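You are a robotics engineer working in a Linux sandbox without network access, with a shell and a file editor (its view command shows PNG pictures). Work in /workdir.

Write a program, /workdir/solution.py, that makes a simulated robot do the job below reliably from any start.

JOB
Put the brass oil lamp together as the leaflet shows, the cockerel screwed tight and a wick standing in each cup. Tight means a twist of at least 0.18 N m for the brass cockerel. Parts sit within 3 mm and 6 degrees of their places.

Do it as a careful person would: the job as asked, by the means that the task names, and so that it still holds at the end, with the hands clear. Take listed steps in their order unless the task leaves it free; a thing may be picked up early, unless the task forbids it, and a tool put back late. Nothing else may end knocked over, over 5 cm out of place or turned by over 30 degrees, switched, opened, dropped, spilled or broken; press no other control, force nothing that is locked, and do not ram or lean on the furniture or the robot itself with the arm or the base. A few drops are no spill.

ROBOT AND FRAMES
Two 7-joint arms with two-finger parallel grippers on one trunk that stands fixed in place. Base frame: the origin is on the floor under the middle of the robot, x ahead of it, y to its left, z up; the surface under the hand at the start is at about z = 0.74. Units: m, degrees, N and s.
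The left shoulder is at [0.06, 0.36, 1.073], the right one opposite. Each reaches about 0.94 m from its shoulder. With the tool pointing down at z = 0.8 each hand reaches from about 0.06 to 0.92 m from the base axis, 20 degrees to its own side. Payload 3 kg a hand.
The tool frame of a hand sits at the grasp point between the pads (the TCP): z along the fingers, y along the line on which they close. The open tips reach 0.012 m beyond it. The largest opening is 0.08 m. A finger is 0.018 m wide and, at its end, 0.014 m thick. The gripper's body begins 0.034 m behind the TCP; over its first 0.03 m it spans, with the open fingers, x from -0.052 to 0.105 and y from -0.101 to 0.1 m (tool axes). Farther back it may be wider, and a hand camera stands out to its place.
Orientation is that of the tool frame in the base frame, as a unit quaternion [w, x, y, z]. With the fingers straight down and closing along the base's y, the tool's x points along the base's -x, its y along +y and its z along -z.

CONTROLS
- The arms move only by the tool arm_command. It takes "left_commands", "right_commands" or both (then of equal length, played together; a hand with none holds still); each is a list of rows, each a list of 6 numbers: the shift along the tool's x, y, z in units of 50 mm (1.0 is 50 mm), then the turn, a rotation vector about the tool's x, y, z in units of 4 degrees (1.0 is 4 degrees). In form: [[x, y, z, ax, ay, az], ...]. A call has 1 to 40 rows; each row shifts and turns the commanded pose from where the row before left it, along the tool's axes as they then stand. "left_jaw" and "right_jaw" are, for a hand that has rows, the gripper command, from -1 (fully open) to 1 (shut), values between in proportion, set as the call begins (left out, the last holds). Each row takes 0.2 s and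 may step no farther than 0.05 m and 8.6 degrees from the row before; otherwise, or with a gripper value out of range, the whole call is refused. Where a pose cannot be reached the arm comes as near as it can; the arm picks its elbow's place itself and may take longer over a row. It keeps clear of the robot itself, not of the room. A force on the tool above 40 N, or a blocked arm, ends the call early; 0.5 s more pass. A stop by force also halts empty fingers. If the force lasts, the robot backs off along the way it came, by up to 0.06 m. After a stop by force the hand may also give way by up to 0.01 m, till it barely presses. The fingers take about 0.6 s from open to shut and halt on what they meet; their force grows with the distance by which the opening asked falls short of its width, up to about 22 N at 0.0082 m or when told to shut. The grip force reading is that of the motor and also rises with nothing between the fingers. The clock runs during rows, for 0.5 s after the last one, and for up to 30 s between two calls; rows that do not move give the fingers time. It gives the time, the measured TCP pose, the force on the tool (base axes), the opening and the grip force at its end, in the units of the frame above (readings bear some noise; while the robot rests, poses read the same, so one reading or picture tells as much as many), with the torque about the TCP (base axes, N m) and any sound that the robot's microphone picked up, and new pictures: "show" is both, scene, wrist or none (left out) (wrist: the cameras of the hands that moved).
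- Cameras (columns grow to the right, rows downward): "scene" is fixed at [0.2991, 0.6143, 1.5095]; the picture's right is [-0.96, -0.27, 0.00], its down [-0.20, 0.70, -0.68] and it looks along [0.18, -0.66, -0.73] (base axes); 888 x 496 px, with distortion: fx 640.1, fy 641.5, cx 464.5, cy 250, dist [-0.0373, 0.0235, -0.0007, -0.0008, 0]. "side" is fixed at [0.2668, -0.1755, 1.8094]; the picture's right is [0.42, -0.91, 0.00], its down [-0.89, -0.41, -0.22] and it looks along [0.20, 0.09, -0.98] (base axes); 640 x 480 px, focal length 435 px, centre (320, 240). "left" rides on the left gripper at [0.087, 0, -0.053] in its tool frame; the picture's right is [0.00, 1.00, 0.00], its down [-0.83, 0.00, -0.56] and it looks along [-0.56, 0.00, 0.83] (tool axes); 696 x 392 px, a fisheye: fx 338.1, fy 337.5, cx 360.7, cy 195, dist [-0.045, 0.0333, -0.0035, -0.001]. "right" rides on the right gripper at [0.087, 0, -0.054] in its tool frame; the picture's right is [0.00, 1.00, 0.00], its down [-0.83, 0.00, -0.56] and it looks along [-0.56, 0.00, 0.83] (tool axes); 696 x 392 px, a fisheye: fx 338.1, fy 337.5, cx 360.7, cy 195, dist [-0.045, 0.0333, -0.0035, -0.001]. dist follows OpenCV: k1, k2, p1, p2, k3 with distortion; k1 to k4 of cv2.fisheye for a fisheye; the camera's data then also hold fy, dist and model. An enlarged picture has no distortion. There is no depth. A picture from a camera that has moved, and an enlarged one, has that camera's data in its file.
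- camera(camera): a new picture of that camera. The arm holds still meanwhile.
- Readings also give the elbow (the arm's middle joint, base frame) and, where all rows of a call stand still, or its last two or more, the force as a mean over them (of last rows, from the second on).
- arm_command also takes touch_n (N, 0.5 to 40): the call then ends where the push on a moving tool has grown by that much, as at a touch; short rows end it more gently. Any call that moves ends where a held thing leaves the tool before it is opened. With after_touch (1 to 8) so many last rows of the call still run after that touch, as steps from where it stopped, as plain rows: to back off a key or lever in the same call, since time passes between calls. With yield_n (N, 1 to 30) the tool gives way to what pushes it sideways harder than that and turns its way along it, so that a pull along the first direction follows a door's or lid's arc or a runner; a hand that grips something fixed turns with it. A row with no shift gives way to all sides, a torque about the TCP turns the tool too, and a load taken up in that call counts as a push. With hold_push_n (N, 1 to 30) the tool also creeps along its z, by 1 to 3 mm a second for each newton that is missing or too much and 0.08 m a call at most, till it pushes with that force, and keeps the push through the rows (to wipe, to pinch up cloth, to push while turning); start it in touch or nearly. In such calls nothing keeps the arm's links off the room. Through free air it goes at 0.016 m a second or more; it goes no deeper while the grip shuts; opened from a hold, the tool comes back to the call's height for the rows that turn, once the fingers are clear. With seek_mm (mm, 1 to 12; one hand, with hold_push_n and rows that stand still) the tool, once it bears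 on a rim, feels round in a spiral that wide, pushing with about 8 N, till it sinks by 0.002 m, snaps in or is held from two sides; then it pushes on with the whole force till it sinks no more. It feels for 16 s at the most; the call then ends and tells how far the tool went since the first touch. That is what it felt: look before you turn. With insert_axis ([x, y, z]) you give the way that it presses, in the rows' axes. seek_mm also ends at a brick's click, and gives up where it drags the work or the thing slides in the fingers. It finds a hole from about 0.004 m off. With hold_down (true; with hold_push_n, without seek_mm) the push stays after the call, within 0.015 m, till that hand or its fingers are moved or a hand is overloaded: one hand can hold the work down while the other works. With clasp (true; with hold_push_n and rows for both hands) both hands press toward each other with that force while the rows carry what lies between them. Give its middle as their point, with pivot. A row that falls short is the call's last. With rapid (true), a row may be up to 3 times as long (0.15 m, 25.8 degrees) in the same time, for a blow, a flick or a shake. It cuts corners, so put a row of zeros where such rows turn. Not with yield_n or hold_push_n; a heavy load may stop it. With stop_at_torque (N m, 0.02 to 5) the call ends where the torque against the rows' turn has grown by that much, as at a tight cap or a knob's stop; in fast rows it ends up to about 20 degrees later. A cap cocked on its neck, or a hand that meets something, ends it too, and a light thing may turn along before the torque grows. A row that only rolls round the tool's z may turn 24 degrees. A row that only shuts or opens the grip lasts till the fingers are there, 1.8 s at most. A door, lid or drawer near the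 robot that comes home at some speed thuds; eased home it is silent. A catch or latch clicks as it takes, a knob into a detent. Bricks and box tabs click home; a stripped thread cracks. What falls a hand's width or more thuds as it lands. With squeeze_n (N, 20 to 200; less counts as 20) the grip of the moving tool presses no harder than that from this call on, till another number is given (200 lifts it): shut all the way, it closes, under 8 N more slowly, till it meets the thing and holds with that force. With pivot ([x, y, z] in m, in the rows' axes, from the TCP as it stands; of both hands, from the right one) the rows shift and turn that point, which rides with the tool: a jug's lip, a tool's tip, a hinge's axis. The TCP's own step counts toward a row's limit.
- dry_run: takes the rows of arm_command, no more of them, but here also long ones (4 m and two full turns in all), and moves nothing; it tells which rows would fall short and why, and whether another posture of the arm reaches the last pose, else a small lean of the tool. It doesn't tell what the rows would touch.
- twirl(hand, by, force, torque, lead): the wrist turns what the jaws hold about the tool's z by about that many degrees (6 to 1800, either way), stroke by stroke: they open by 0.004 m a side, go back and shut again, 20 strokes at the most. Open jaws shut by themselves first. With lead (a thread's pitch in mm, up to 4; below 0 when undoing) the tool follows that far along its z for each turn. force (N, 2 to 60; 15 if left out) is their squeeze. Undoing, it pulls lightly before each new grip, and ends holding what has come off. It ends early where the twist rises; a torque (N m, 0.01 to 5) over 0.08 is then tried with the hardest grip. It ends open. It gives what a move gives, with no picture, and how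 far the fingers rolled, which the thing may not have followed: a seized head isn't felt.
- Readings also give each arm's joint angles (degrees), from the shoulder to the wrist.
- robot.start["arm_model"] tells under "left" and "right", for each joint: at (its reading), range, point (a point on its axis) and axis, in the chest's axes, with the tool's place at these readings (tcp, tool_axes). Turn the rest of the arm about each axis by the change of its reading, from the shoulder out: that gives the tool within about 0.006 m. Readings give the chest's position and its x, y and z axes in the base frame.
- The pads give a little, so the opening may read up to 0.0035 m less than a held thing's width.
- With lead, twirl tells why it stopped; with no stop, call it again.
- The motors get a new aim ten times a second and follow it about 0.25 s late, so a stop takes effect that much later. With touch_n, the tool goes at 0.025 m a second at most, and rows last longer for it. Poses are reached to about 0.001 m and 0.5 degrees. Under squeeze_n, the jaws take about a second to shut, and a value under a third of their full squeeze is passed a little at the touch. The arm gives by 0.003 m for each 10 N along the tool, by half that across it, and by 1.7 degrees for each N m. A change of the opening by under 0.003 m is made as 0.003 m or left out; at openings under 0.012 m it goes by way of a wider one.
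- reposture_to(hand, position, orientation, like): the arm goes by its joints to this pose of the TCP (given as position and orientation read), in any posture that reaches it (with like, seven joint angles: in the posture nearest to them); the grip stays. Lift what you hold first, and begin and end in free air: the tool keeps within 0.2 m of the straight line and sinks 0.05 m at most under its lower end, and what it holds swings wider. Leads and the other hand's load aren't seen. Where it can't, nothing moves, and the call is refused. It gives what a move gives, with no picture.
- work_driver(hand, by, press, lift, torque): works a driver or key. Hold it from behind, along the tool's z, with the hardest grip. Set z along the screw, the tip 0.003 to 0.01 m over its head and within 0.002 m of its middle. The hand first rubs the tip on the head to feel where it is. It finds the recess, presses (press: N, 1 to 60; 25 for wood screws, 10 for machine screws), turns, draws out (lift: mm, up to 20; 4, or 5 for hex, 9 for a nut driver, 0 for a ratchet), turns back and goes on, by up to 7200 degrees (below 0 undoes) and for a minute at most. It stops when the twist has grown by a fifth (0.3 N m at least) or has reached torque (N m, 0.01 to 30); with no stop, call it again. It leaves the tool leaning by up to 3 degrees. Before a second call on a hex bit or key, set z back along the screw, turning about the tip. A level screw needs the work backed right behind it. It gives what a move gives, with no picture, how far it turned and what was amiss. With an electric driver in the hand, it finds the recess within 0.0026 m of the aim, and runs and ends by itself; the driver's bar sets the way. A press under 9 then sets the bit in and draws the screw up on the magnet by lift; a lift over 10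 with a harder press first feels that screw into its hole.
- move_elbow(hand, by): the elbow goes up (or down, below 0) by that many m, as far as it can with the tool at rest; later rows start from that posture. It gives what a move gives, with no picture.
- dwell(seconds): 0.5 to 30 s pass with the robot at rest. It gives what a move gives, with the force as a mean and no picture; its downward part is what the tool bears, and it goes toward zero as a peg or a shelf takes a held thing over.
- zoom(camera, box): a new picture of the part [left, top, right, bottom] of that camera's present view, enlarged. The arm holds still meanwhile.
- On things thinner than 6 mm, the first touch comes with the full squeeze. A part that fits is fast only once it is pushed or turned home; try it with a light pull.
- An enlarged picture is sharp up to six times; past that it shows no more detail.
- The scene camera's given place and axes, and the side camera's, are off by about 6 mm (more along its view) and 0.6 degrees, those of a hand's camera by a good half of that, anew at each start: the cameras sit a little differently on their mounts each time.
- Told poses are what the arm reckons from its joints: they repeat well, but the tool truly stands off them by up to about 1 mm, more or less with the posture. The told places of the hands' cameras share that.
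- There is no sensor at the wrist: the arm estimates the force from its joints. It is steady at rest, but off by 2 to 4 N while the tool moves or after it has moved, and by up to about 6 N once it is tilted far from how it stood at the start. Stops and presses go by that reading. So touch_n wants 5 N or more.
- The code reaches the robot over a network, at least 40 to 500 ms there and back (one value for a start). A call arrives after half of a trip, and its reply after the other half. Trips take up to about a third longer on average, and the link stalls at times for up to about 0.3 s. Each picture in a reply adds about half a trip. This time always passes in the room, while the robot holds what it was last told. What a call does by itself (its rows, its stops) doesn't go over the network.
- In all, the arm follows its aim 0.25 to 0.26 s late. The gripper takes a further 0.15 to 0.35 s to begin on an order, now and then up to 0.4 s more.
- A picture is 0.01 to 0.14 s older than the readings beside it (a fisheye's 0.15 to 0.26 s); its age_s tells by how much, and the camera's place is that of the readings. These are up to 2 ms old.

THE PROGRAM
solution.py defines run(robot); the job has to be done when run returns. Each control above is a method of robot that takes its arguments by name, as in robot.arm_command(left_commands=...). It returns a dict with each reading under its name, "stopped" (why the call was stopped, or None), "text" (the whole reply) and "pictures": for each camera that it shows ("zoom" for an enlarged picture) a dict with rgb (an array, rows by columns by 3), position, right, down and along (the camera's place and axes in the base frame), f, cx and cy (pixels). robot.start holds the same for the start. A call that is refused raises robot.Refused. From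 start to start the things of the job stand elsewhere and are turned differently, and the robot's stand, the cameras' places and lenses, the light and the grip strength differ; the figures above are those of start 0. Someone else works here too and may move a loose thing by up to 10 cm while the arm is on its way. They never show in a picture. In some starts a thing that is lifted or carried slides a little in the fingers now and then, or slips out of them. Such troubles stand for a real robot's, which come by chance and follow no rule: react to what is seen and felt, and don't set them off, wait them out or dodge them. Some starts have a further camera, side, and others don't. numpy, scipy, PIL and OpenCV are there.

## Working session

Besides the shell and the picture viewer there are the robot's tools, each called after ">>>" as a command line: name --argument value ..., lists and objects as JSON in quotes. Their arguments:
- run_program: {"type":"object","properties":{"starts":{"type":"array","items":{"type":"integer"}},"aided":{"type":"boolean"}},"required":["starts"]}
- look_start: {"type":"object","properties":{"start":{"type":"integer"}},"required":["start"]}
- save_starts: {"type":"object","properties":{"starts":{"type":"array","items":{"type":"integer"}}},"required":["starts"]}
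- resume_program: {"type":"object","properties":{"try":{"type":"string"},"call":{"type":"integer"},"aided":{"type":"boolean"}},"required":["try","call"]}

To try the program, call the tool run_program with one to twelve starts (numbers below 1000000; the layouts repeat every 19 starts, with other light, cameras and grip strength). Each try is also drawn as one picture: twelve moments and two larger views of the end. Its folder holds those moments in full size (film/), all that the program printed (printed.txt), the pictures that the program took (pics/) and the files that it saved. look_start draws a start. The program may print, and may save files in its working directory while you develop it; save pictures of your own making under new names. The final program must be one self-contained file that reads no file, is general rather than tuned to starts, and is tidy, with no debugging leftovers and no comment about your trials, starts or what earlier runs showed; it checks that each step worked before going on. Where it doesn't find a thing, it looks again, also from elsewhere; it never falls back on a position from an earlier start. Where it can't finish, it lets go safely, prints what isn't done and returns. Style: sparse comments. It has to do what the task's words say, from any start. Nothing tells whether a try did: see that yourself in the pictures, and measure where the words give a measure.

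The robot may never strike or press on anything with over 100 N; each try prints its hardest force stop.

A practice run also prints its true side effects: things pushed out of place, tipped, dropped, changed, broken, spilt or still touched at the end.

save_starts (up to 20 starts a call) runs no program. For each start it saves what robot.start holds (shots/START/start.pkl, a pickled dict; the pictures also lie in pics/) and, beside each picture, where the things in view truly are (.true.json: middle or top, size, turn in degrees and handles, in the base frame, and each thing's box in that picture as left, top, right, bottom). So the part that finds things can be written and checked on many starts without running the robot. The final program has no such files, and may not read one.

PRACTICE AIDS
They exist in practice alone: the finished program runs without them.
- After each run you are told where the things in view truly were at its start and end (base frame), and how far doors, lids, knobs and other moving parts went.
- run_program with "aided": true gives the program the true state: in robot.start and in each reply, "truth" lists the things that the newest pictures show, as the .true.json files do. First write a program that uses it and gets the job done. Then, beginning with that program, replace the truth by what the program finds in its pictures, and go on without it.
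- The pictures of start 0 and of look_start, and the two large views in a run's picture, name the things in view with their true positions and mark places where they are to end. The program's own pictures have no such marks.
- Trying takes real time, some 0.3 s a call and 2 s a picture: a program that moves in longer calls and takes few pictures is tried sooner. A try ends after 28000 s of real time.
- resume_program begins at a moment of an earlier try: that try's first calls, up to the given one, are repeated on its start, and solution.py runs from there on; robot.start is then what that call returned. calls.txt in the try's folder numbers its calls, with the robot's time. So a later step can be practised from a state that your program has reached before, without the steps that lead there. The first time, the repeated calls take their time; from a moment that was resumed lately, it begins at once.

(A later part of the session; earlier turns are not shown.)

```bash
cd /workdir; ls; ls src dev; wc -l src/*.py; cat dev/build.sh; cat src/a_geom.py src/b_shapes.py
```

```text
dev
pics
runs
shots
solution.py
src
start0
dev:
a.jpg
b.jpg
base.py
build.sh
cal.py
collect.py
data.py
hough.py
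lamp.py
lay.png
lay.py
m_left0.jpg
m_left1.jpg
m_left2.jpg
m_right0.jpg
m_right1.jpg
m_right2.jpg
m_scene0.jpg
m_scene1.jpg
m_scene2.jpg
m_side0.jpg
m_side1.jpg
m_side2.jpg
mkworld.py
mont.py
mounts.pkl
sheet.py
sight.pkl
t1.py
t2.py
t3.py
tplan.py
tsurv.py
viz.py
worlds.pkl

src:
a_geom.py
b_shapes.py
c_vision.py
d_survey.py
e_hand.py
f_arms.py
g_plan.py
   72 src/a_geom.py
  163 src/b_shapes.py
  149 src/c_vision.py
  184 src/d_survey.py
   81 src/e_hand.py
  133 src/f_arms.py
  182 src/g_plan.py
  964 total
cd /workdir; cat src/[a-z]_*.py > ${1:-dev/lamp.py}
"""Puts the brass oil lamp together: stems, crown, cockerel, five cups and five wicks."""
import itertools
from dataclasses import dataclass

import cv2
import numpy as np
from scipy import ndimage
from scipy.optimize import least_squares, linear_sum_assignment
from scipy.spatial.transform import Rotation

TABLE = 0.74
UP = np.array([0.0, 0.0, 1.0])
HANDS = ("left", "right")


# ---------------------------------------------------------------- frames

def frame(at=(0, 0, 0), **turns):
    """A 4x4 pose; turns are in degrees about the named axes, outermost first."""
    pose = np.eye(4)
    if turns:
        angles = list(turns.values())
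        pose[:3, :3] = Rotation.from_euler("".join(turns).upper(), angles if angles[1:] else angles[0],
                                           degrees=True).as_matrix()
    pose[:3, 3] = at
    return pose


def twist(six):
    pose = frame(six[:3])
    pose[:3, :3] = cv2.Rodrigues(np.array(six[3:], float))[0]
    return pose


def shifted(pose, by):
    moved = pose.copy()
    moved[:3, 3] += by
    return moved


def carry(pose, points):
    return np.asarray(points) @ pose[:3, :3].T + pose[:3, 3]


inv = np.linalg.inv
norm = np.linalg.norm


def unit(v):
    return v / np.maximum(norm(v, axis=-1, keepdims=True), 1e-12)


def wrap(degrees, period=360):
    return (degrees + period / 2) % period - period / 2


def bearing(v):
    return float(np.degrees(np.arctan2(v[1], v[0])))


def toward(degrees):
    return np.array([np.cos(np.radians(degrees)), np.sin(np.radians(degrees)), 0.0])


def apart(a, b):
    return float(norm(a[:2, 3] - b[:2, 3]))


def lean(pose):
    return float(np.degrees(np.arccos(np.clip(pose[2, 2], -1, 1))))


# ---------------------------------------------------------------- shapes

class Piece:
    """A solid made from an anticlockwise polygon (mm); corners sharper than `crease` show as edges."""
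    CELL = 0.00025

    def __init__(self, polygon, crease=25):
        self.corners = np.array(polygon, float) / 1000
        self.sides = np.roll(self.corners, -1, 0) - self.corners
        self.normals = unit(self.sides[:, ::-1] * [1, -1])
        self.sharp = (self.normals * np.roll(self.normals, 1, 0)).sum(1) < np.cos(np.radians(crease))
        self.outline = np.vstack([np.linspace(a, a + d, int(norm(d) / 0.005) + 1, endpoint=False)
                                  for a, d in zip(self.corners, self.sides)])

    def fill(self, corners):
        self.origin = corners.min(0) - 0.001
        cells = np.round((corners - self.origin) / self.CELL).astype(np.int32)
        grid = np.zeros(cells.max(0)[::-1] + 4, np.uint8)
        self.grid = cv2.erode(cv2.fillPoly(grid, [cells], 1), np.ones((5, 5), np.uint8)) > 0

    def covers(self, a, b):
        col = np.clip((a - self.origin[0]) / self.CELL + 0.5, 0, self.grid.shape[1] - 1).astype(int)
        row = np.clip((b - self.origin[1]) / self.CELL + 0.5, 0, self.grid.shape[0] - 1).astype(int)
        return self.grid[row, col]

    def hides(self, points, eye):
        way = unit(eye - points)
        along = ((self.middle - points) * way).sum(1)
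        chord = self.radius ** 2 - ((self.middle - points) ** 2).sum(1) + along ** 2
        half = np.sqrt(np.maximum(chord, 0))
        near = (chord > 0) & (along + half > 0)
        steps = np.linspace(np.maximum(along - half, 0)[near], (along + half)[near], 16 + int(self.radius / 0.0009)).T
        hidden = np.zeros(len(points), bool)
        hidden[near] = self.holds(points[near, None] + steps[..., None] * way[near, None]).any(1)
        return hidden


def dotted(a, b, spacing=0.0012):
    count = int(np.clip(norm(b - a) / spacing, 1, 40))
    return a + (np.arange(count)[:, None] + 0.5) / count * (b - a), np.tile(unit(b - a), (count, 1))


class Round(Piece):
    """The polygon, as (radius, height), turned about z."""

    def __init__(self, polygon, crease=25):
        super().__init__(polygon, crease)
        r, z = self.corners.T
        self.fill(np.c_[np.where(r > 0, r, -0.002), z])
        self.middle = UP * (z.min() + z.max()) / 2
        self.radius = np.hypot(r, z - self.middle[2]).max()
        turn = np.linspace(0, 2 * np.pi, 20, endpoint=False)
        rims = [np.c_[a * np.cos(turn), a * np.sin(turn), b + 0 * turn] for a, b in self.corners]
        self.facets = [np.vstack([rims[i - 1], rims[i]]) for i in range(len(r)) if r[i - 1] + r[i] > 0]
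        self.skin = np.array([a * toward(t) + b * UP for a, b in self.outline
                              for t in np.linspace(0, 360, int(a / 0.001) + 1, endpoint=False)])

    def holds(self, p):
        return self.covers(np.hypot(p[..., 0], p[..., 1]), p[..., 2])

    def edges(self, eye):
        out, azimuth = np.hypot(*eye[:2]) + 1e-9, np.arctan2(eye[1], eye[0])
        for i, (r, z) in enumerate(self.corners):
            if r > 0:
                turn = np.linspace(0, 2 * np.pi, int(np.clip(r / 0.0002, 16, 110)), endpoint=False)
                sight = np.c_[out * np.cos(turn - azimuth) - r, eye[2] - z + 0 * turn]
                before, after = sight @ self.normals[i - 1] > 0, sight @ self.normals[i] > 0
                turn = turn[(before != after) | (self.sharp[i] & after)]
                cos, sin = np.cos(turn), np.sin(turn)
                yield np.c_[r * cos, r * sin, z + 0 * turn], np.c_[-sin, cos, 0 * turn]
            (nr, nz), (dr, dz) = self.normals[i], self.sides[i]
            if r + dr > 0 and abs(nr * r - nz * (eye[2] - z)) < abs(nr) * out:
                spread = np.arccos((nr * r - nz * (eye[2] - z)) / (nr * out))
                for way in (toward(np.degrees(azimuth + spread)), toward(np.degrees(azimuth - spread))):
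                    yield dotted(r * way + z * UP, (r + dr) * way + (z + dz) * UP)


class Slab(Piece):
    """The polygon, as (x, z), drawn out along y."""

    def __init__(self, polygon, thickness, crease=25):
        super().__init__(polygon, crease)
        self.fill(self.corners)
        self.half = np.array([0, thickness / 2000, 0])
        self.flat = np.insert(self.corners, 1, 0, axis=1)
        self.middle = (self.flat.min(0) + self.flat.max(0)) / 2
        self.radius = norm(self.flat + self.half - self.middle, axis=1).max()
        self.facets = [self.flat + self.half, self.flat - self.half]
        self.facets += [np.array([a + self.half, b + self.half, b - self.half, a - self.half])
                        for a, b in zip(self.flat, np.roll(self.flat, 1, 0))]
        self.skin = np.vstack([np.insert(self.outline, 1, y, axis=1) for y in (self.half[1], -self.half[1])])

    def holds(self, p):
        return (np.abs(p[..., 1]) < self.half[1] - 0.0004) & self.covers(p[..., 0], p[..., 2])

    def edges(self, eye):
        facing = ((eye[[0, 2]] - self.corners) * self.normals).sum(1) > 0
        for i, (a, b) in enumerate(zip(self.flat, np.roll(self.flat, -1, 0))):
            for side in (self.half, -self.half):
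                if facing[i] or (eye - side) @ side > 0:
                    yield dotted(a + side, b + side)
            if facing[i] != facing[i - 1] or (facing[i] and self.sharp[i]):
                yield dotted(a + self.half, a - self.half)


def placed(shape, pose):
    """A shape is a list of (piece, pose)."""
    return [(piece, pose @ own) for piece, own in shape]


def skin_of(shape):
    return np.vstack([np.empty((0, 3))] + [carry(pose, piece.skin) for piece, pose in shape])


def visible_edges(shape, eye, screens=()):
    """Points and directions of the shape's edges that neither it nor the screens hide from the eye."""
    points, ways = [], []
    for piece, pose in shape:
        for p, w in piece.edges(carry(inv(pose), eye)):
            points.append(carry(pose, p))
            ways.append(w @ pose[:3, :3].T)
    points, ways = np.vstack(points), np.vstack(ways)
    for piece, pose in [*shape, *screens]:
        back = inv(pose)
        shown = ~piece.hides(carry(back, points), carry(back, eye))
        points, ways = points[shown], ways[shown]
    return points, ways


RING_RADIUS = 0.066
RINGS = [frame(z=72 * i) @ frame((RING_RADIUS, 0, 0)) for i in range(5)]
RING = Round([(10.4, 0), (15.5, 0), (15.5, 6), (12, 6), (10.4, 4.4)])
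SPOKE = Slab([(13, 1), (51, 1), (51, 5), (13, 5)], 7)
COCKEREL_PLATE = [
    (3.5, 20), (2.5, 27.5), (10, 30.7), (14.7, 37.5), (15.3, 45), (15.6, 53), (17, 54), (16.3, 57), (21.5, 59),
    (16.5, 61.8), (17.3, 64.6), (15, 64.3), (13.5, 67.8), (11.8, 65.2), (9, 66.6), (8.8, 61.5), (6, 50.5),
    (2, 46.3), (-4.5, 47.5), (-8, 53.5), (-12.5, 60.4), (-18.6, 61.3), (-22.6, 57.8), (-19, 57), (-23.2, 50.8),
    (-18.3, 50.5), (-22.3, 43.3), (-17.3, 44.5), (-18.7, 36.5), (-13, 38.5), (-8.5, 31), (-2.3, 27.5), (-3.3, 20)]


def whole(*pieces):
    return [(piece, frame()) for piece in pieces]


SHAPES = {
    "foot": whole(Round([(0, 0), (66, 0), (66, 5), (60, 8), (59, 13), (46, 22), (26.5, 29.5), (15, 38),
                         (18.5, 42.5), (16, 50), (0, 50)], 40),
                  Round([(0, 50), (4, 50), (4, 171), (0, 171)]),
                  Round([(0, 171), (4, 171), (4, 181), (3, 182.3), (0, 182.3)])),
    "bulbous stem": whole(Round([(4.4, 0), (15, 0), (15, 4), (11, 7.5), (16, 11), (20, 16), (22, 22), (21.5, 28),
                                 (18, 35), (13.5, 42), (10.3, 47), (10, 50), (14, 52), (14, 56), (4.4, 56)])),
    "crown": whole(Round([(4.4, 0), (14, 0), (14, 22), (4.4, 22)]))
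    + [(RING, ring) for ring in RINGS] + [(SPOKE, frame(z=72 * i)) for i in range(5)],
    "ribbed stem": whole(Round([(4.4, 0), (13.5, 0), (13.5, 4), (10.5, 8.5), (13.2, 12.5), (10.5, 16.5), (13.2, 20.5),
                                (10.5, 24.5), (13.2, 28.5), (10.5, 32.5), (13.5, 38), (13.5, 42), (4.4, 42)], 40)),
    "cockerel": whole(Round([(0, 0), (15, 0), (15, 13.3), (12, 17.5), (4, 21), (0, 21)]), Slab(COCKEREL_PLATE, 8)),
    "cup": whole(Round([(0, 0), (9.7, 0), (9.7, 7), (16, 7), (21.5, 11.5), (22, 15), (22, 22), (20.5, 22), (19.5, 14.5),
                        (12, 11), (0, 11)], 50)),
    "wick": whole(Round([(0, 0), (6, 0), (9, 3), (9, 10.5), (7, 13.5), (3.4, 17), (3, 28), (1, 34),
                         (0, 34)], 100)),
}
```

```bash
cd /workdir; cat src/c_vision.py src/d_survey.py
```

```text
# ---------------------------------------------------------------- pictures

class View:
    """A picture with its lens; `told` is the camera's pose as reported, `mount` the correction found for it."""

    def __init__(self, picture, mount=None):
        self.rgb = picture["rgb"]
        self.focal = np.array([picture["f"], picture.get("fy", picture["f"])])
        self.centre = np.array([picture["cx"], picture["cy"]], float)
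        self.fisheye = picture["dist"] if picture.get("model") == "fisheye" else None
        self.told = frame(picture["position"])
        self.told[:3, :3] = np.array([picture["right"], picture["down"], picture["along"]]).T
        self.mount = np.zeros(6) if mount is None else mount
        self._slopes = None

    @property
    def pose(self):
        return self.told @ twist(self.mount)

    def lens(self, p):
        depth = np.maximum(p[..., 2:], 1e-3)
        if self.fisheye is None:
            return self.centre + self.focal * p[..., :2] / depth
        off = norm(p[..., :2], axis=-1, keepdims=True) + 1e-9
        angle = np.arctan2(off, depth)
        bent = angle * (1 + sum(k * angle ** (2 * i + 2) for i, k in enumerate(self.fisheye)))
        return self.centre + self.focal * p[..., :2] * bent / off

    def pixels(self, points):
        return self.lens(carry(inv(self.pose), points))

    def on_level(self, pixels, z):
        flat = (np.array(pixels, float) - self.centre) / self.focal
        if self.fisheye is not None:
            flat = cv2.fisheye.undistortPoints(flat.reshape(-1, 1, 2), np.eye(3), np.array(self.fisheye))
        rays = np.insert(flat.reshape(-1, 2), 2, 1, axis=1) @ self.pose[:3, :3].T
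        return self.pose[:3, 3] + rays * (z - self.pose[2, 3]) / np.minimum(rays[:, 2:], -1e-3)

    def shows(self, pixels, border=4):
        return ((pixels > border) & (pixels < np.array(self.rgb.shape[1::-1]) - 1 - border)).all(-1)

    @property
    def slopes(self):
        """Per pixel: how clearly an edge runs there (0 to 1), as a vector at twice its angle, and its steepness."""
        if self._slopes is None:
            image = cv2.GaussianBlur(np.sqrt(self.rgb.astype(np.float32) + 4), (0, 0), 1.3)
            dx, dy = (cv2.Sobel(image, -1, i, 1 - i, scale=1 / 8) for i in (1, 0))
            cos, sin = (dx * dx - dy * dy).sum(2), 2 * (dx * dy).sum(2)
            power = np.hypot(cos, sin)
            clear = 1 / (power + max(12 * np.median(power), 0.01))
            self._slopes = np.dstack([cos * clear, sin * clear, np.sqrt(power)])
        return self._slopes


def sample(image, pixels):
    spots = pixels.reshape(-1, pixels.shape[-2], 2).astype(np.float32)
    return cv2.remap(image, spots, None, cv2.INTER_LINEAR).reshape(*pixels.shape[:-1], *image.shape[2:])


def doubled(normals):
    return np.stack([normals[..., 0] ** 2 - normals[..., 1] ** 2, 2 * normals[..., 0] * normals[..., 1]], -1)


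class Match:
    """A shape's edges laid over one picture. `place(x)` is the shape's pose as the camera sees it."""

    def __init__(self, view, shape, place, screens=()):
        self.view, self.shape, self.place = view, shape, place
        self.screens = placed(screens, inv(view.pose))

    def lay(self, x):
        back = inv(self.place(x))
        points, ways = visible_edges(self.shape, back[:3, 3], placed(self.screens, back))
        pixels = self.pixels(x, points)
        along = unit(self.pixels(x, points + 1e-4 * ways) - pixels)
        shown = self.view.shows(pixels)
        self.points, self.normals = points[shown], along[shown, ::-1] * [1, -1]
        self.scale = self.view.focal[0] / 1000 / norm(carry(self.place(x), points.mean(0))) if len(points) else 1
        return len(self.points) >= 20

    def pixels(self, x, points=None):
        return self.view.lens(carry(self.place(x), self.points if points is None else points))

    def sweep(self, x, trials, blur_mm):
        """How well the edges lie for each of the trial values."""
        shrink = max(1.0, blur_mm * self.scale / 1.5)
        field = cv2.resize(self.view.slopes[..., :2], None, fx=1 / shrink, fy=1 / shrink, interpolation=cv2.INTER_AREA)
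        field = cv2.GaussianBlur(field, (0, 0), blur_mm * self.scale / shrink)
        every = max(1, len(self.points) // 250)
        pixels = np.array([self.pixels(trial, self.points[::every]) for trial in trials])
        return (sample(field, (pixels + 0.5) / shrink - 0.5) * doubled(self.normals[::every])).sum(2).mean(1)

    def nearest(self, x, reach):
        """For each point, how far along its normal the best edge lies (pixels), and how clear that edge is."""
        steps = np.arange(-int(reach) - 2, int(reach) + 3)
        seen = sample(self.view.slopes, self.pixels(x)[:, None] + steps[:, None] * self.normals[:, None])
        clear = (seen[..., :2] * doubled(self.normals)[:, None]).sum(2)[:, 1:-1]
        before, steep, after = seen[:, :-2, 2], seen[:, 1:-1, 2], seen[:, 2:, 2]
        clear = np.where((steep > before) & (steep >= after), np.maximum(clear, 0), 0)
        offsets = steps[1:-1] + (after - before) / np.maximum(2 * (2 * steep - before - after), 1e-6)
        best = np.arange(len(seen)), np.argmax(clear / (1 + (steps[1:-1] / reach) ** 2), 1)
        return np.where(clear[best] > 0, offsets[best], 0), clear[best]

    def score(self, x):
        tolerance = max(1.2, 0.3 * self.scale)
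        offsets, clear = self.nearest(x, 2 * tolerance)
        return float(np.mean((np.abs(offsets) < tolerance) * np.minimum(clear / 0.5, 1)))


def refine(matches, x, spread, reaches_mm=(1.5, 1.0, 0.7, 0.5, 0.4, 0.4)):
    """Least-squares fit of x to the matches; `spread` is how far each value may be expected to be from zero."""
    x, spread = np.array(x, float), np.array(spread, float)
    for i, reach_mm in enumerate(reaches_mm):
        if i % 3 == 0 and not all([match.lay(x) for match in matches]):
            return x, 0.0
        rows, misses, weights = [], [], []
        for match in matches:
            reach = max(2.0, reach_mm * match.scale)
            offsets, clear = match.nearest(x, reach)
            base = match.pixels(x)
            rows.append(np.array([((match.pixels(x + d) - base) * match.normals).sum(1)
                                  for d in np.diag(spread * 1e-3)]).T * 1e3 / reach)
            misses.append(offsets / reach)
            weights.append(clear ** 2)
        rows, misses, weights = np.vstack(rows), np.concatenate(misses), np.concatenate(weights)
        step = np.zeros(len(x))
        for _ in range(4):
            w = weights / (1 + (2.5 * (misses - rows @ step)) ** 2)
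            step = np.linalg.solve(rows.T * w @ rows + np.eye(len(x)), rows.T * w @ misses - x / spread)
        x += step * spread
    return x, min(match.score(x) for match in matches)


def locate(view, shape, pose_of, spread, search, screens=(), blur_mm=0.8):
    """Fits pose_of(x), starting from the best of a grid (`search`: a list of values for each of the first x)."""
    to_camera = inv(view.pose)
    match = Match(view, shape, lambda x: to_camera @ pose_of(x), screens)
    x = np.zeros(len(spread))
    if not match.lay(x):
        return pose_of(x), 0.0
    trials = np.array([[*values, *x[len(values):]] for values in itertools.product(*search)])
    x, score = refine([match], trials[np.argmax(match.sweep(x, trials, blur_mm))], spread)
    return pose_of(x), score


def span(half, step):
    return np.arange(-round(half / step), round(half / step) + 1) * step


# ---------------------------------------------------------------- survey

@dataclass(eq=False)
class Part:
    kind: str
    pose: np.ndarray
    strength: float = 0.0

    @property
    def shape(self):
        return placed(SHAPES[self.kind], self.pose)


COUNT = {"foot": 1, "bulbous stem": 1, "crown": 1, "ribbed stem": 1, "cockerel": 1, "cup": 5, "wick": 5}
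RADIUS = {"foot": 0.066, "bulbous stem": 0.022, "crown": 0.082, "ribbed stem": 0.0135, "cockerel": 0.024,
          "cup": 0.022, "wick": 0.009}
HEIGHT = {"foot": 0.182, "bulbous stem": 0.056, "crown": 0.022, "ribbed stem": 0.042, "cockerel": 0.068,
          "cup": 0.022, "wick": 0.034}
HEADINGS = {"crown": range(0, 72, 6), "cockerel": range(0, 360, 20)}


def disc(radius):
    return cv2.getStructuringElement(cv2.MORPH_ELLIPSE, (2 * radius + 1,) * 2)


def corners_of(shape):
    return np.vstack([carry(pose, facet) for piece, pose in shape for facet in piece.facets])


def silhouette(view, shape, border=6):
    """The shape's mask in the picture and the pixel at which that mask begins."""
    sizes = np.cumsum([len(facet) for piece, _ in shape for facet in piece.facets])
    pixels = np.clip(view.pixels(corners_of(shape)), -300, 1000)
    origin = np.floor(pixels.min(0)).astype(int) - border
    mask = np.zeros((pixels.max(0) - origin + border + 1).astype(int)[::-1], np.uint8)
    for facet in np.split(np.round((pixels - origin) * 8).astype(np.int32), sizes[:-1]):
        cv2.fillConvexPoly(mask, cv2.convexHull(facet), 1, shift=3)
    return mask, origin


def window(image, origin, size):
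    shift = np.float32([[1, 0, -origin[0]], [0, 1, -origin[1]]])
    return cv2.warpAffine(image, shift, (int(size[0]), int(size[1])), flags=cv2.INTER_NEAREST)


def painted(view, shape):
    mask, origin = silhouette(view, shape)
    return window(mask, -origin, view.rgb.shape[1::-1])


class Overview:
    """A wide picture sorted into table wood, brass and white; `blind` is where known things stand in the way."""

    def __init__(self, view):
        self.view = view
        logs = np.log(cv2.GaussianBlur(view.rgb.astype(np.float32), (0, 0), 0.7) + 6)
        tones = np.dstack([logs[..., 1] - logs[..., 2], logs[..., 0] - logs[..., 1], logs[..., 1]])
        brown = (tones[..., 0] > 0.05) & (tones[..., 0] < 0.45) & (tones[..., 1] > 0.2) & (tones[..., 1] < 0.6)
        yellow, red, bright = np.moveaxis(tones - np.median(tones[brown] if brown.any() else tones[0], 0), 2, 0)
        brass = ((yellow > 0.4) & (red > -0.45)) | ((yellow > -0.02) & (view.rgb[..., 0] > 240) & (red < 0))
        brass = cv2.morphologyEx(np.uint8(brass), cv2.MORPH_CLOSE, disc(1))
        self.brass = np.uint8(ndimage.binary_fill_holes(brass))
        self.white = np.uint8((bright > 0.42) & (red < -0.13) & (yellow < 0.05)) & ~self.brass
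        yellow, red = (cv2.GaussianBlur(tone, (0, 0), 1.2) for tone in (yellow, red))
        self.wood = np.uint8((np.abs(yellow) < 0.3) & (red > -0.16) & (red < 0.3) & (bright < 0.6))
        self.blind = np.uint8(view.rgb.max(2) < 8)

    def ignore(self, shape):
        self.blind |= cv2.dilate(painted(self.view, shape), disc(4))
        for mask in (self.brass, self.white, self.wood):
            mask &= ~self.blind

    def bare_table(self):
        _, labels, boxes, _ = cv2.connectedComponentsWithStats(cv2.erode(self.wood, disc(3)), connectivity=4)
        return cv2.dilate(np.uint8((boxes[labels, 4] > 4000) & (labels > 0)), disc(2))

    def sees(self, point):
        pixel = self.view.pixels(point)
        return bool(self.view.shows(pixel, 15)) and not self.blind[int(pixel[1]), int(pixel[0])]

    def sightings(self, kind, shape, stances):
        """Where the shape's outline, in one of the stances, matches a patch of its colour."""
        mask = self.white if kind == "wick" else self.brass
        _, _, boxes, middles = cv2.connectedComponentsWithStats(mask)
        found = []
        for box, middle in zip(boxes[1:], middles[1:]):
            spot = self.view.on_level(middle, TABLE + 0.015)[0]
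            if box[4] < 25 or not 0.2 < spot[0] < 1.05 or abs(spot[1]) > 0.6:
                continue
            for stance in stances:
                pose = shifted(stance, (*spot[:2], TABLE))
                inside, origin = silhouette(self.view, placed(shape, pose))
                if not 0.3 < box[4] / inside.sum() < 8:
                    break
                around = cv2.dilate(inside, disc(4)) - cv2.dilate(inside, disc(1))
                corner, size = box[:2] - 14, np.maximum(box[2:4] + 28, np.array(inside.shape[::-1]) + 14)
                filled, spilt, wood = (
                    cv2.matchTemplate(np.float32(window(image, corner, size)), np.float32(stencil / stencil.sum()),
                                      cv2.TM_CCORR) for image, stencil in ((mask, inside), (mask, around),
                                                                           (self.wood, around)))
                score = filled - spilt - np.maximum(0.5 - wood, 0) * 1.5
                for peak in np.argwhere((score == cv2.dilate(score, disc(5))) & (score > 0.4))[:8]:
                    at = self.view.on_level(self.view.pixels(spot) + corner + peak[::-1] - origin, spot[2])[0]
                    found.append(Part(kind, shifted(pose, at - spot), float(score[tuple(peak)])))
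        return strongest(found, lambda a, b: apart(a.pose, b.pose) < 0.015)


def strongest(parts, clash):
    kept = []
    for part in sorted(parts, key=lambda p: -p.strength):
        if not any(clash(part, other) for other in kept):
            kept.append(part)
    return kept


def agreed(overviews, kind, shape, stances):
    """Sightings merged over the pictures, and weighed by how many of those that could show them do."""
    seen = [overview.sightings(kind, shape, stances) for overview in overviews]
    found = []
    for part in itertools.chain(*seen):
        alike = [next((p for p in sightings if apart(p.pose, part.pose) < 0.016), None) for sightings in seen]
        missed = sum(p is None and o.sees(part.pose[:3, 3] + 0.015 * UP) for p, o in zip(alike, overviews))
        alike = [p for p in alike if p]
        scores = np.array([p.strength for p in alike])
        pose = alike[np.argmax(scores)].pose.copy()
        pose[:3, 3] = np.average([p.pose[:3, 3] for p in alike], 0, (scores - 0.35) ** 3)
        found.append(Part(kind, pose, np.sort([0.4, 0.4, *scores])[-3:].mean() - 0.015 * missed))
    return found


def overlap(a, b):
    return apart(a.pose, b.pose) < 0.8 * (RADIUS[a.kind] + RADIUS[b.kind])


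def upright(kind):
    return [frame(z=heading) for heading in HEADINGS.get(kind, [0])]


class Surroundings:
    """The table top, and what else stands there: whatever no picture shows to be empty space over bare table."""
    CELL, CORNER, SIZE = 0.005, np.array([0.1, -0.75, TABLE]), (210, 300)
    LEVELS = np.r_[0:0.15:0.01, 0.15:0.28:0.02]

    def __init__(self, overviews, parts):
        ground = np.insert(np.moveaxis(np.indices(self.SIZE), 0, 2), 2, 0, axis=2) * self.CELL + self.CORNER
        cells = ground + self.LEVELS[:, None, None, None] * UP
        bare, other = [], []
        for overview in overviews:
            pixels, table = overview.view.pixels(cells), overview.bare_table()
            bare.append(sample(table, pixels) > 0)
            other.append(sample(1 - (table | cv2.dilate(overview.brass, disc(3)) | overview.blind), pixels) > 0)
        empty = np.any(bare, 0)
        own = np.any([norm(ground - p.pose[:3, 3], axis=2) < RADIUS[p.kind] + 0.012 for p in parts], 0)
        self.table = own | (np.sum(bare, 0)[0] >= np.maximum(np.sum(other, 0)[0], 1))
        front = np.percentile(self.table.argmax(0)[self.table.any(0)], 60)
        beyond = (np.arange(self.SIZE[0]) > front + 4)[:, None]
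        solid = ~own & np.any(other, 0)[0] & np.logical_and.accumulate(~empty)
        hiding = 0
        for overview, seen in zip(overviews, other):
            eye = overview.view.pose[:3, 3]
            behind = eye + (cells - eye) * ((TABLE - eye[2]) / np.minimum(cells[..., 2:] - eye[2], -0.01))
            hiding = hiding + (seen & (sample(np.uint8(self.table), self.cell_of(behind)[..., 1::-1]) > 0))
        raised = (hiding >= 2) & (np.sum(other, 0) >= 3) & ~empty & (self.LEVELS < 0.15)[:, None, None]
        solid, raised = (ndimage.binary_opening(v & beyond, np.ones((1, 3, 3))) for v in (solid, raised))
        solid |= ndimage.binary_dilation(raised, disc(2)[None]) & ~own
        self.heights = ndimage.grey_closing((solid * (self.LEVELS + 0.005)[:, None, None]).max(0), 5)
        # The tall things are leaflets, whose sheets lean back from their front edges.
        tall = self.heights > 0.19
        depth = ndimage.maximum_filter1d(np.cumsum(tall, 0), 15, axis=1) * self.CELL
        self.heights = np.where(tall, np.minimum(self.heights, 0.015 + depth / np.tan(np.radians(19))), self.heights)
        filled = self.heights[::2, ::2, None] > np.arange(0, 0.28, 2 * self.CELL)
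        skin = filled & ~ndimage.binary_erosion(filled, np.ones((3, 3, 3)), border_value=1)
        self.points = np.argwhere(skin) * 2 * self.CELL + self.CORNER + self.CELL * UP

    def cell_of(self, points):
        return (points - self.CORNER) / self.CELL

    def on_table(self, point, radius):
        row, col = np.round(self.cell_of(point)[:2]).astype(int)
        half = int(radius / self.CELL) + 1
        patch = window(np.uint8(self.table), (col - half, row - half), (2 * half + 1,) * 2)
        return patch[disc(half) > 0].mean() > 0.97
```

```bash
cd /workdir; cat src/e_hand.py src/f_arms.py
```

```text
# ---------------------------------------------------------------- the hand and arm

FLIP = frame(y=180)
SIDE = {"left": 1, "right": -1}
SHOULDER = {hand: np.array([0.06, 0.36 * side, 1.073]) for hand, side in SIDE.items()}
UPPER_ARM, FOREARM, WRIST_OFFSET, HAND_LENGTH = 0.327, 0.393, 0.088, 0.207
STRETCH = (0.20, 0.712)
ROLL_MIDDLE, ROLL_HALF = -45, 164

# Ranges of x, y and z in the tool's axes (mm); a finger's y counts from its pad.
FINGER_BLOCKS = [((-9, 9), (0, 14.5), (-6, 12)), ((-10, 10), (4, 20), (-15, -6)), ((-11, 11), (10, 27), (-34, -15))]
HAND_BLOCKS = [
    ((-21, 21), (-102, 102), (-46, -33)), ((-31, 31), (-102, 102), (-115, -46)), ((-53, -30), (-17, 17), (-82, -43)),
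    ((26, 92), (-14, 14), (-99, -68)), ((83, 99), (-14, 14), (-85, -48)), ((73, 106), (-14, 14), (-80, -55)),
    ((95, 113), (-14, 14), (-76, -62)), ((-72, 46), (-70, 70), (-160, -115)), ((-48, 48), (-48, 48), (-260, -160))]


def tool_at(point, yaw, tilt=0.0):
    """Fingers down; the camera is on the side away from `yaw`, and a positive tilt raises it."""
    return frame(point, z=yaw, y=tilt) @ FLIP


def yaw_of(tool):
    return bearing(tool[:, 1]) - 90


def drawn_back(tool, distance):
    return shifted(tool, -distance * tool[:3, 2])


def fingers(gap):
    """The fingers as a shape that hides things from the hand's camera."""
    one = [(Slab([(x[0], z[0]), (x[1], z[0]), (x[1], z[1]), (x[0], z[1])], y[1] - y[0]),
            frame((0, gap / 2 + sum(y) / 2000, 0))) for x, y, z in FINGER_BLOCKS]
    return one + placed(one, frame(z=180))


def off_hand(points, tool, gap, plenty):
    """How far the hand is from the nearest of the points, as a share of `plenty`."""
    blocks = np.array(HAND_BLOCKS + FINGER_BLOCKS) / 1000
    blocks[len(HAND_BLOCKS):, 1] += gap / 2
    x, y, z = carry(inv(tool), points).T
    local = np.array([x, np.abs(y), z])[:, (z < 0.012 + plenty) & (np.abs(y) < 0.102 + plenty) & (np.abs(x) < 0.14)]
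    over = np.maximum(np.maximum(blocks[..., :1] - local, local - blocks[..., 1:]), 0)
    return np.sqrt((over ** 2).sum(1).min(initial=plenty ** 2)) / plenty


def off_line(points, start, end):
    points, way = np.atleast_2d(points) - start, end - start
    return norm(points - np.clip(points @ way / (way @ way + 1e-12), 0, 1)[:, None] * way, axis=1)


class Posture:
    """About how the arm stands with its tool at a pose and its elbow up."""

    def __init__(self, hand, tool):
        self.axis = tool[:3, 2]
        self.flange = tool[:3, 3] - HAND_LENGTH * self.axis
        self.elbow = SHOULDER[hand] + 0.1 * UP
        for _ in range(2):
            inward = self.elbow - self.flange
            self.inward = unit(inward - (inward @ self.axis) * self.axis)
            self.wrist = self.flange + WRIST_OFFSET * self.inward
            self.stretch = norm(self.wrist - SHOULDER[hand])
            line = (self.wrist - SHOULDER[hand]) / self.stretch
            along = min((self.stretch ** 2 + UPPER_ARM ** 2 - FOREARM ** 2) / (2 * self.stretch), UPPER_ARM)
            rise = 0.7 * np.sqrt(max(UPPER_ARM ** 2 - along ** 2, 0))
            self.elbow = SHOULDER[hand] + along * line + rise * unit(UP - line[2] * line)
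        roll = SIDE[hand] * bearing(self.inward @ tool[:3, :2])
        roll = ROLL_MIDDLE + wrap(roll - ROLL_MIDDLE)
        self.roll_spare = ROLL_HALF - abs(roll - ROLL_MIDDLE)
        self.outward = bearing(line)
        about = self.outward + SIDE[hand] * roll
        self.yaw = about + wrap(yaw_of(tool) - about)

    def clearance(self, points):
        across = 0.06 * np.cross(self.axis, self.inward)
        links = (self.flange, self.wrist), (self.wrist - across, self.wrist + across), (self.wrist, self.elbow)
        return min(off_line(points, *link).min(initial=1.0) for link in links) - 0.07


# ---------------------------------------------------------------- moving and looking

TRAVEL = 1.07
PARKED = {hand: tool_at((0.36, 0.48 * side, 1.10), 0) for hand, side in SIDE.items()}
STILL = [0.0] * 6


class Setback(Exception):
    """A step did not go as planned."""


def overhead(hand, tool):
    """The tool at travelling height, drawn toward the shoulder as far as the arm needs."""
    high = shifted(tool, max(TRAVEL - tool[2, 3], 0) * UP)
    posture = Posture(hand, high)
    return shifted(high, 1.05 * min(STRETCH[1] - 0.03 - posture.stretch, 0) * toward(posture.outward))


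def leg(hand, start, end):
    """Poses a row apart from start to end, turning the way round that the wrist allows."""
    turn = Posture(hand, end).yaw - Posture(hand, start).yaw
    rest = Rotation.from_matrix((inv(start) @ frame(z=-turn) @ end)[:3, :3]).as_rotvec()
    way = end[:3, 3] - start[:3, 3]
    count = int(max(norm(way) / 0.045, np.hypot(turn, np.degrees(norm(rest))) / 7.8)) + 1
    poses = []
    for share in np.arange(1, count + 1) / count:
        poses.append(frame(z=turn * share) @ start @ twist([0, 0, 0, *(rest * share)]))
        poses[-1][:3, 3] = start[:3, 3] + way * share
    return poses


def route(hand, start, end):
    across = leg(hand, overhead(hand, start), overhead(hand, end))
    return [overhead(hand, pose) for pose in (start, *across[4:-2:5], end)] + [end]


def rows_through(poses):
    steps = [inv(a) @ b for a, b in zip(poses, poses[1:])]
    return [np.r_[step[:3, 3] / 0.05, Rotation.from_matrix(step[:3, :3]).as_rotvec(degrees=True) / 4].tolist()
            for step in steps]


def mismatch(a, b):
    step = inv(a) @ b
    return norm(step[:3, 3]), np.degrees(Rotation.from_matrix(step[:3, :3]).magnitude())


class Arms:
    def __init__(self, robot):
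        self.robot, self.now = robot, robot.start
        self.mount = {hand: np.zeros(6) for hand in HANDS}
        self.camera = {}

    def tool(self, hand):
        pose = frame(self.now[f"{hand}_position"])
        pose[:3, :3] = Rotation.from_quat(np.roll(self.now[f"{hand}_orientation"], -1)).as_matrix()
        return pose

    def gap(self, hand):
        return self.now[f"{hand}_finger_gap"]

    def fingers(self, hand):
        return placed(fingers(self.gap(hand)), self.tool(hand))

    def play(self, rows, gap=None, **options):
        """Plays each hand's rows and lets the arms settle; False if something stopped them."""
        count = max(map(len, rows.values())) + 1
        if gap is not None:
            options.update({f"{hand}_jaw": float(np.clip(1 - gap / 0.04, -1, 1)) for hand in rows})
        for first in range(0, count, 40):
            self.now = self.robot.arm_command(**options, **{
                f"{hand}_commands": (own + [STILL] * count)[:count][first:first + 40] for hand, own in rows.items()})
            if self.now["stopped"]:
                return False
        return True

    def rows(self, hand, stops):
        poses = [self.tool(hand)]
        for stop in stops:
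            poses += leg(hand, poses[-1], stop)
        return rows_through(poses)

    def feel(self, hand, *stops, force=7):
        """Goes slowly through the stops; False if it touched something on the way."""
        return self.play({hand: self.rows(hand, stops)}, touch_n=force)

    def go(self, hand, *stops, **options):
        if not self.play({hand: self.rows(hand, stops)}, **options):
            raise Setback(self.now["stopped"])
        distance, angle = mismatch(self.tool(hand), stops[-1])
        if distance > 0.012 or angle > 4:
            raise Setback(f"the {hand} arm fell short")

    def jaws(self, hand, gap):
        self.play({hand: []}, gap)

    def park(self, hand):
        if apart(self.tool(hand), PARKED[hand]) > 0.02:
            self.go(hand, *route(hand, self.tool(hand), PARKED[hand]))

    def make_way(self, hand):
        self.park(HANDS[hand == "left"])

    def travel(self, hand, end, gap=None):
        self.make_way(hand)
        self.go(hand, *route(hand, self.tool(hand), end), gap=gap)

    def reaches(self, hand, stops):
        self.make_way(hand)
        poses = [self.tool(hand), *route(hand, self.tool(hand), stops[0]), *stops[1:]]
        return "fall short" not in self.robot.dry_run(**{f"{hand}_commands": rows_through(poses)})["text"]

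    def look(self, hand):
        view = View(self.robot.camera(camera=hand)["pictures"][hand], self.mount[hand])
        self.camera[hand] = view, inv(self.tool(hand)) @ view.pose
        return view

    def would_see(self, hand, tool, points):
        """The pixels of the points with the tool at a pose."""
        view, on_tool = self.camera[hand]
        return view.lens(carry(inv(tool @ on_tool), points))

    def zoom(self, hand, shape, margin):
        points = corners_of(shape)
        pixels = self.would_see(hand, self.tool(hand), np.vstack([points + margin * toward(a) for a in (0, 90, 180, 270)]))
        size = np.array(self.camera[hand][0].rgb.shape[1::-1])
        low, high = np.clip([pixels.min(0) - 6, pixels.max(0) + 6], 0, size)
        half = np.clip((high - low).max() / 2, 58, size[1] / 2 - 1)
        middle = np.clip((low + high) / 2, half, size - half)
        box = [int(v) for v in (*(middle - half), *(middle + half))]
        return View(self.robot.zoom(camera=hand, box=box)["pictures"]["zoom"], self.mount[hand])
```

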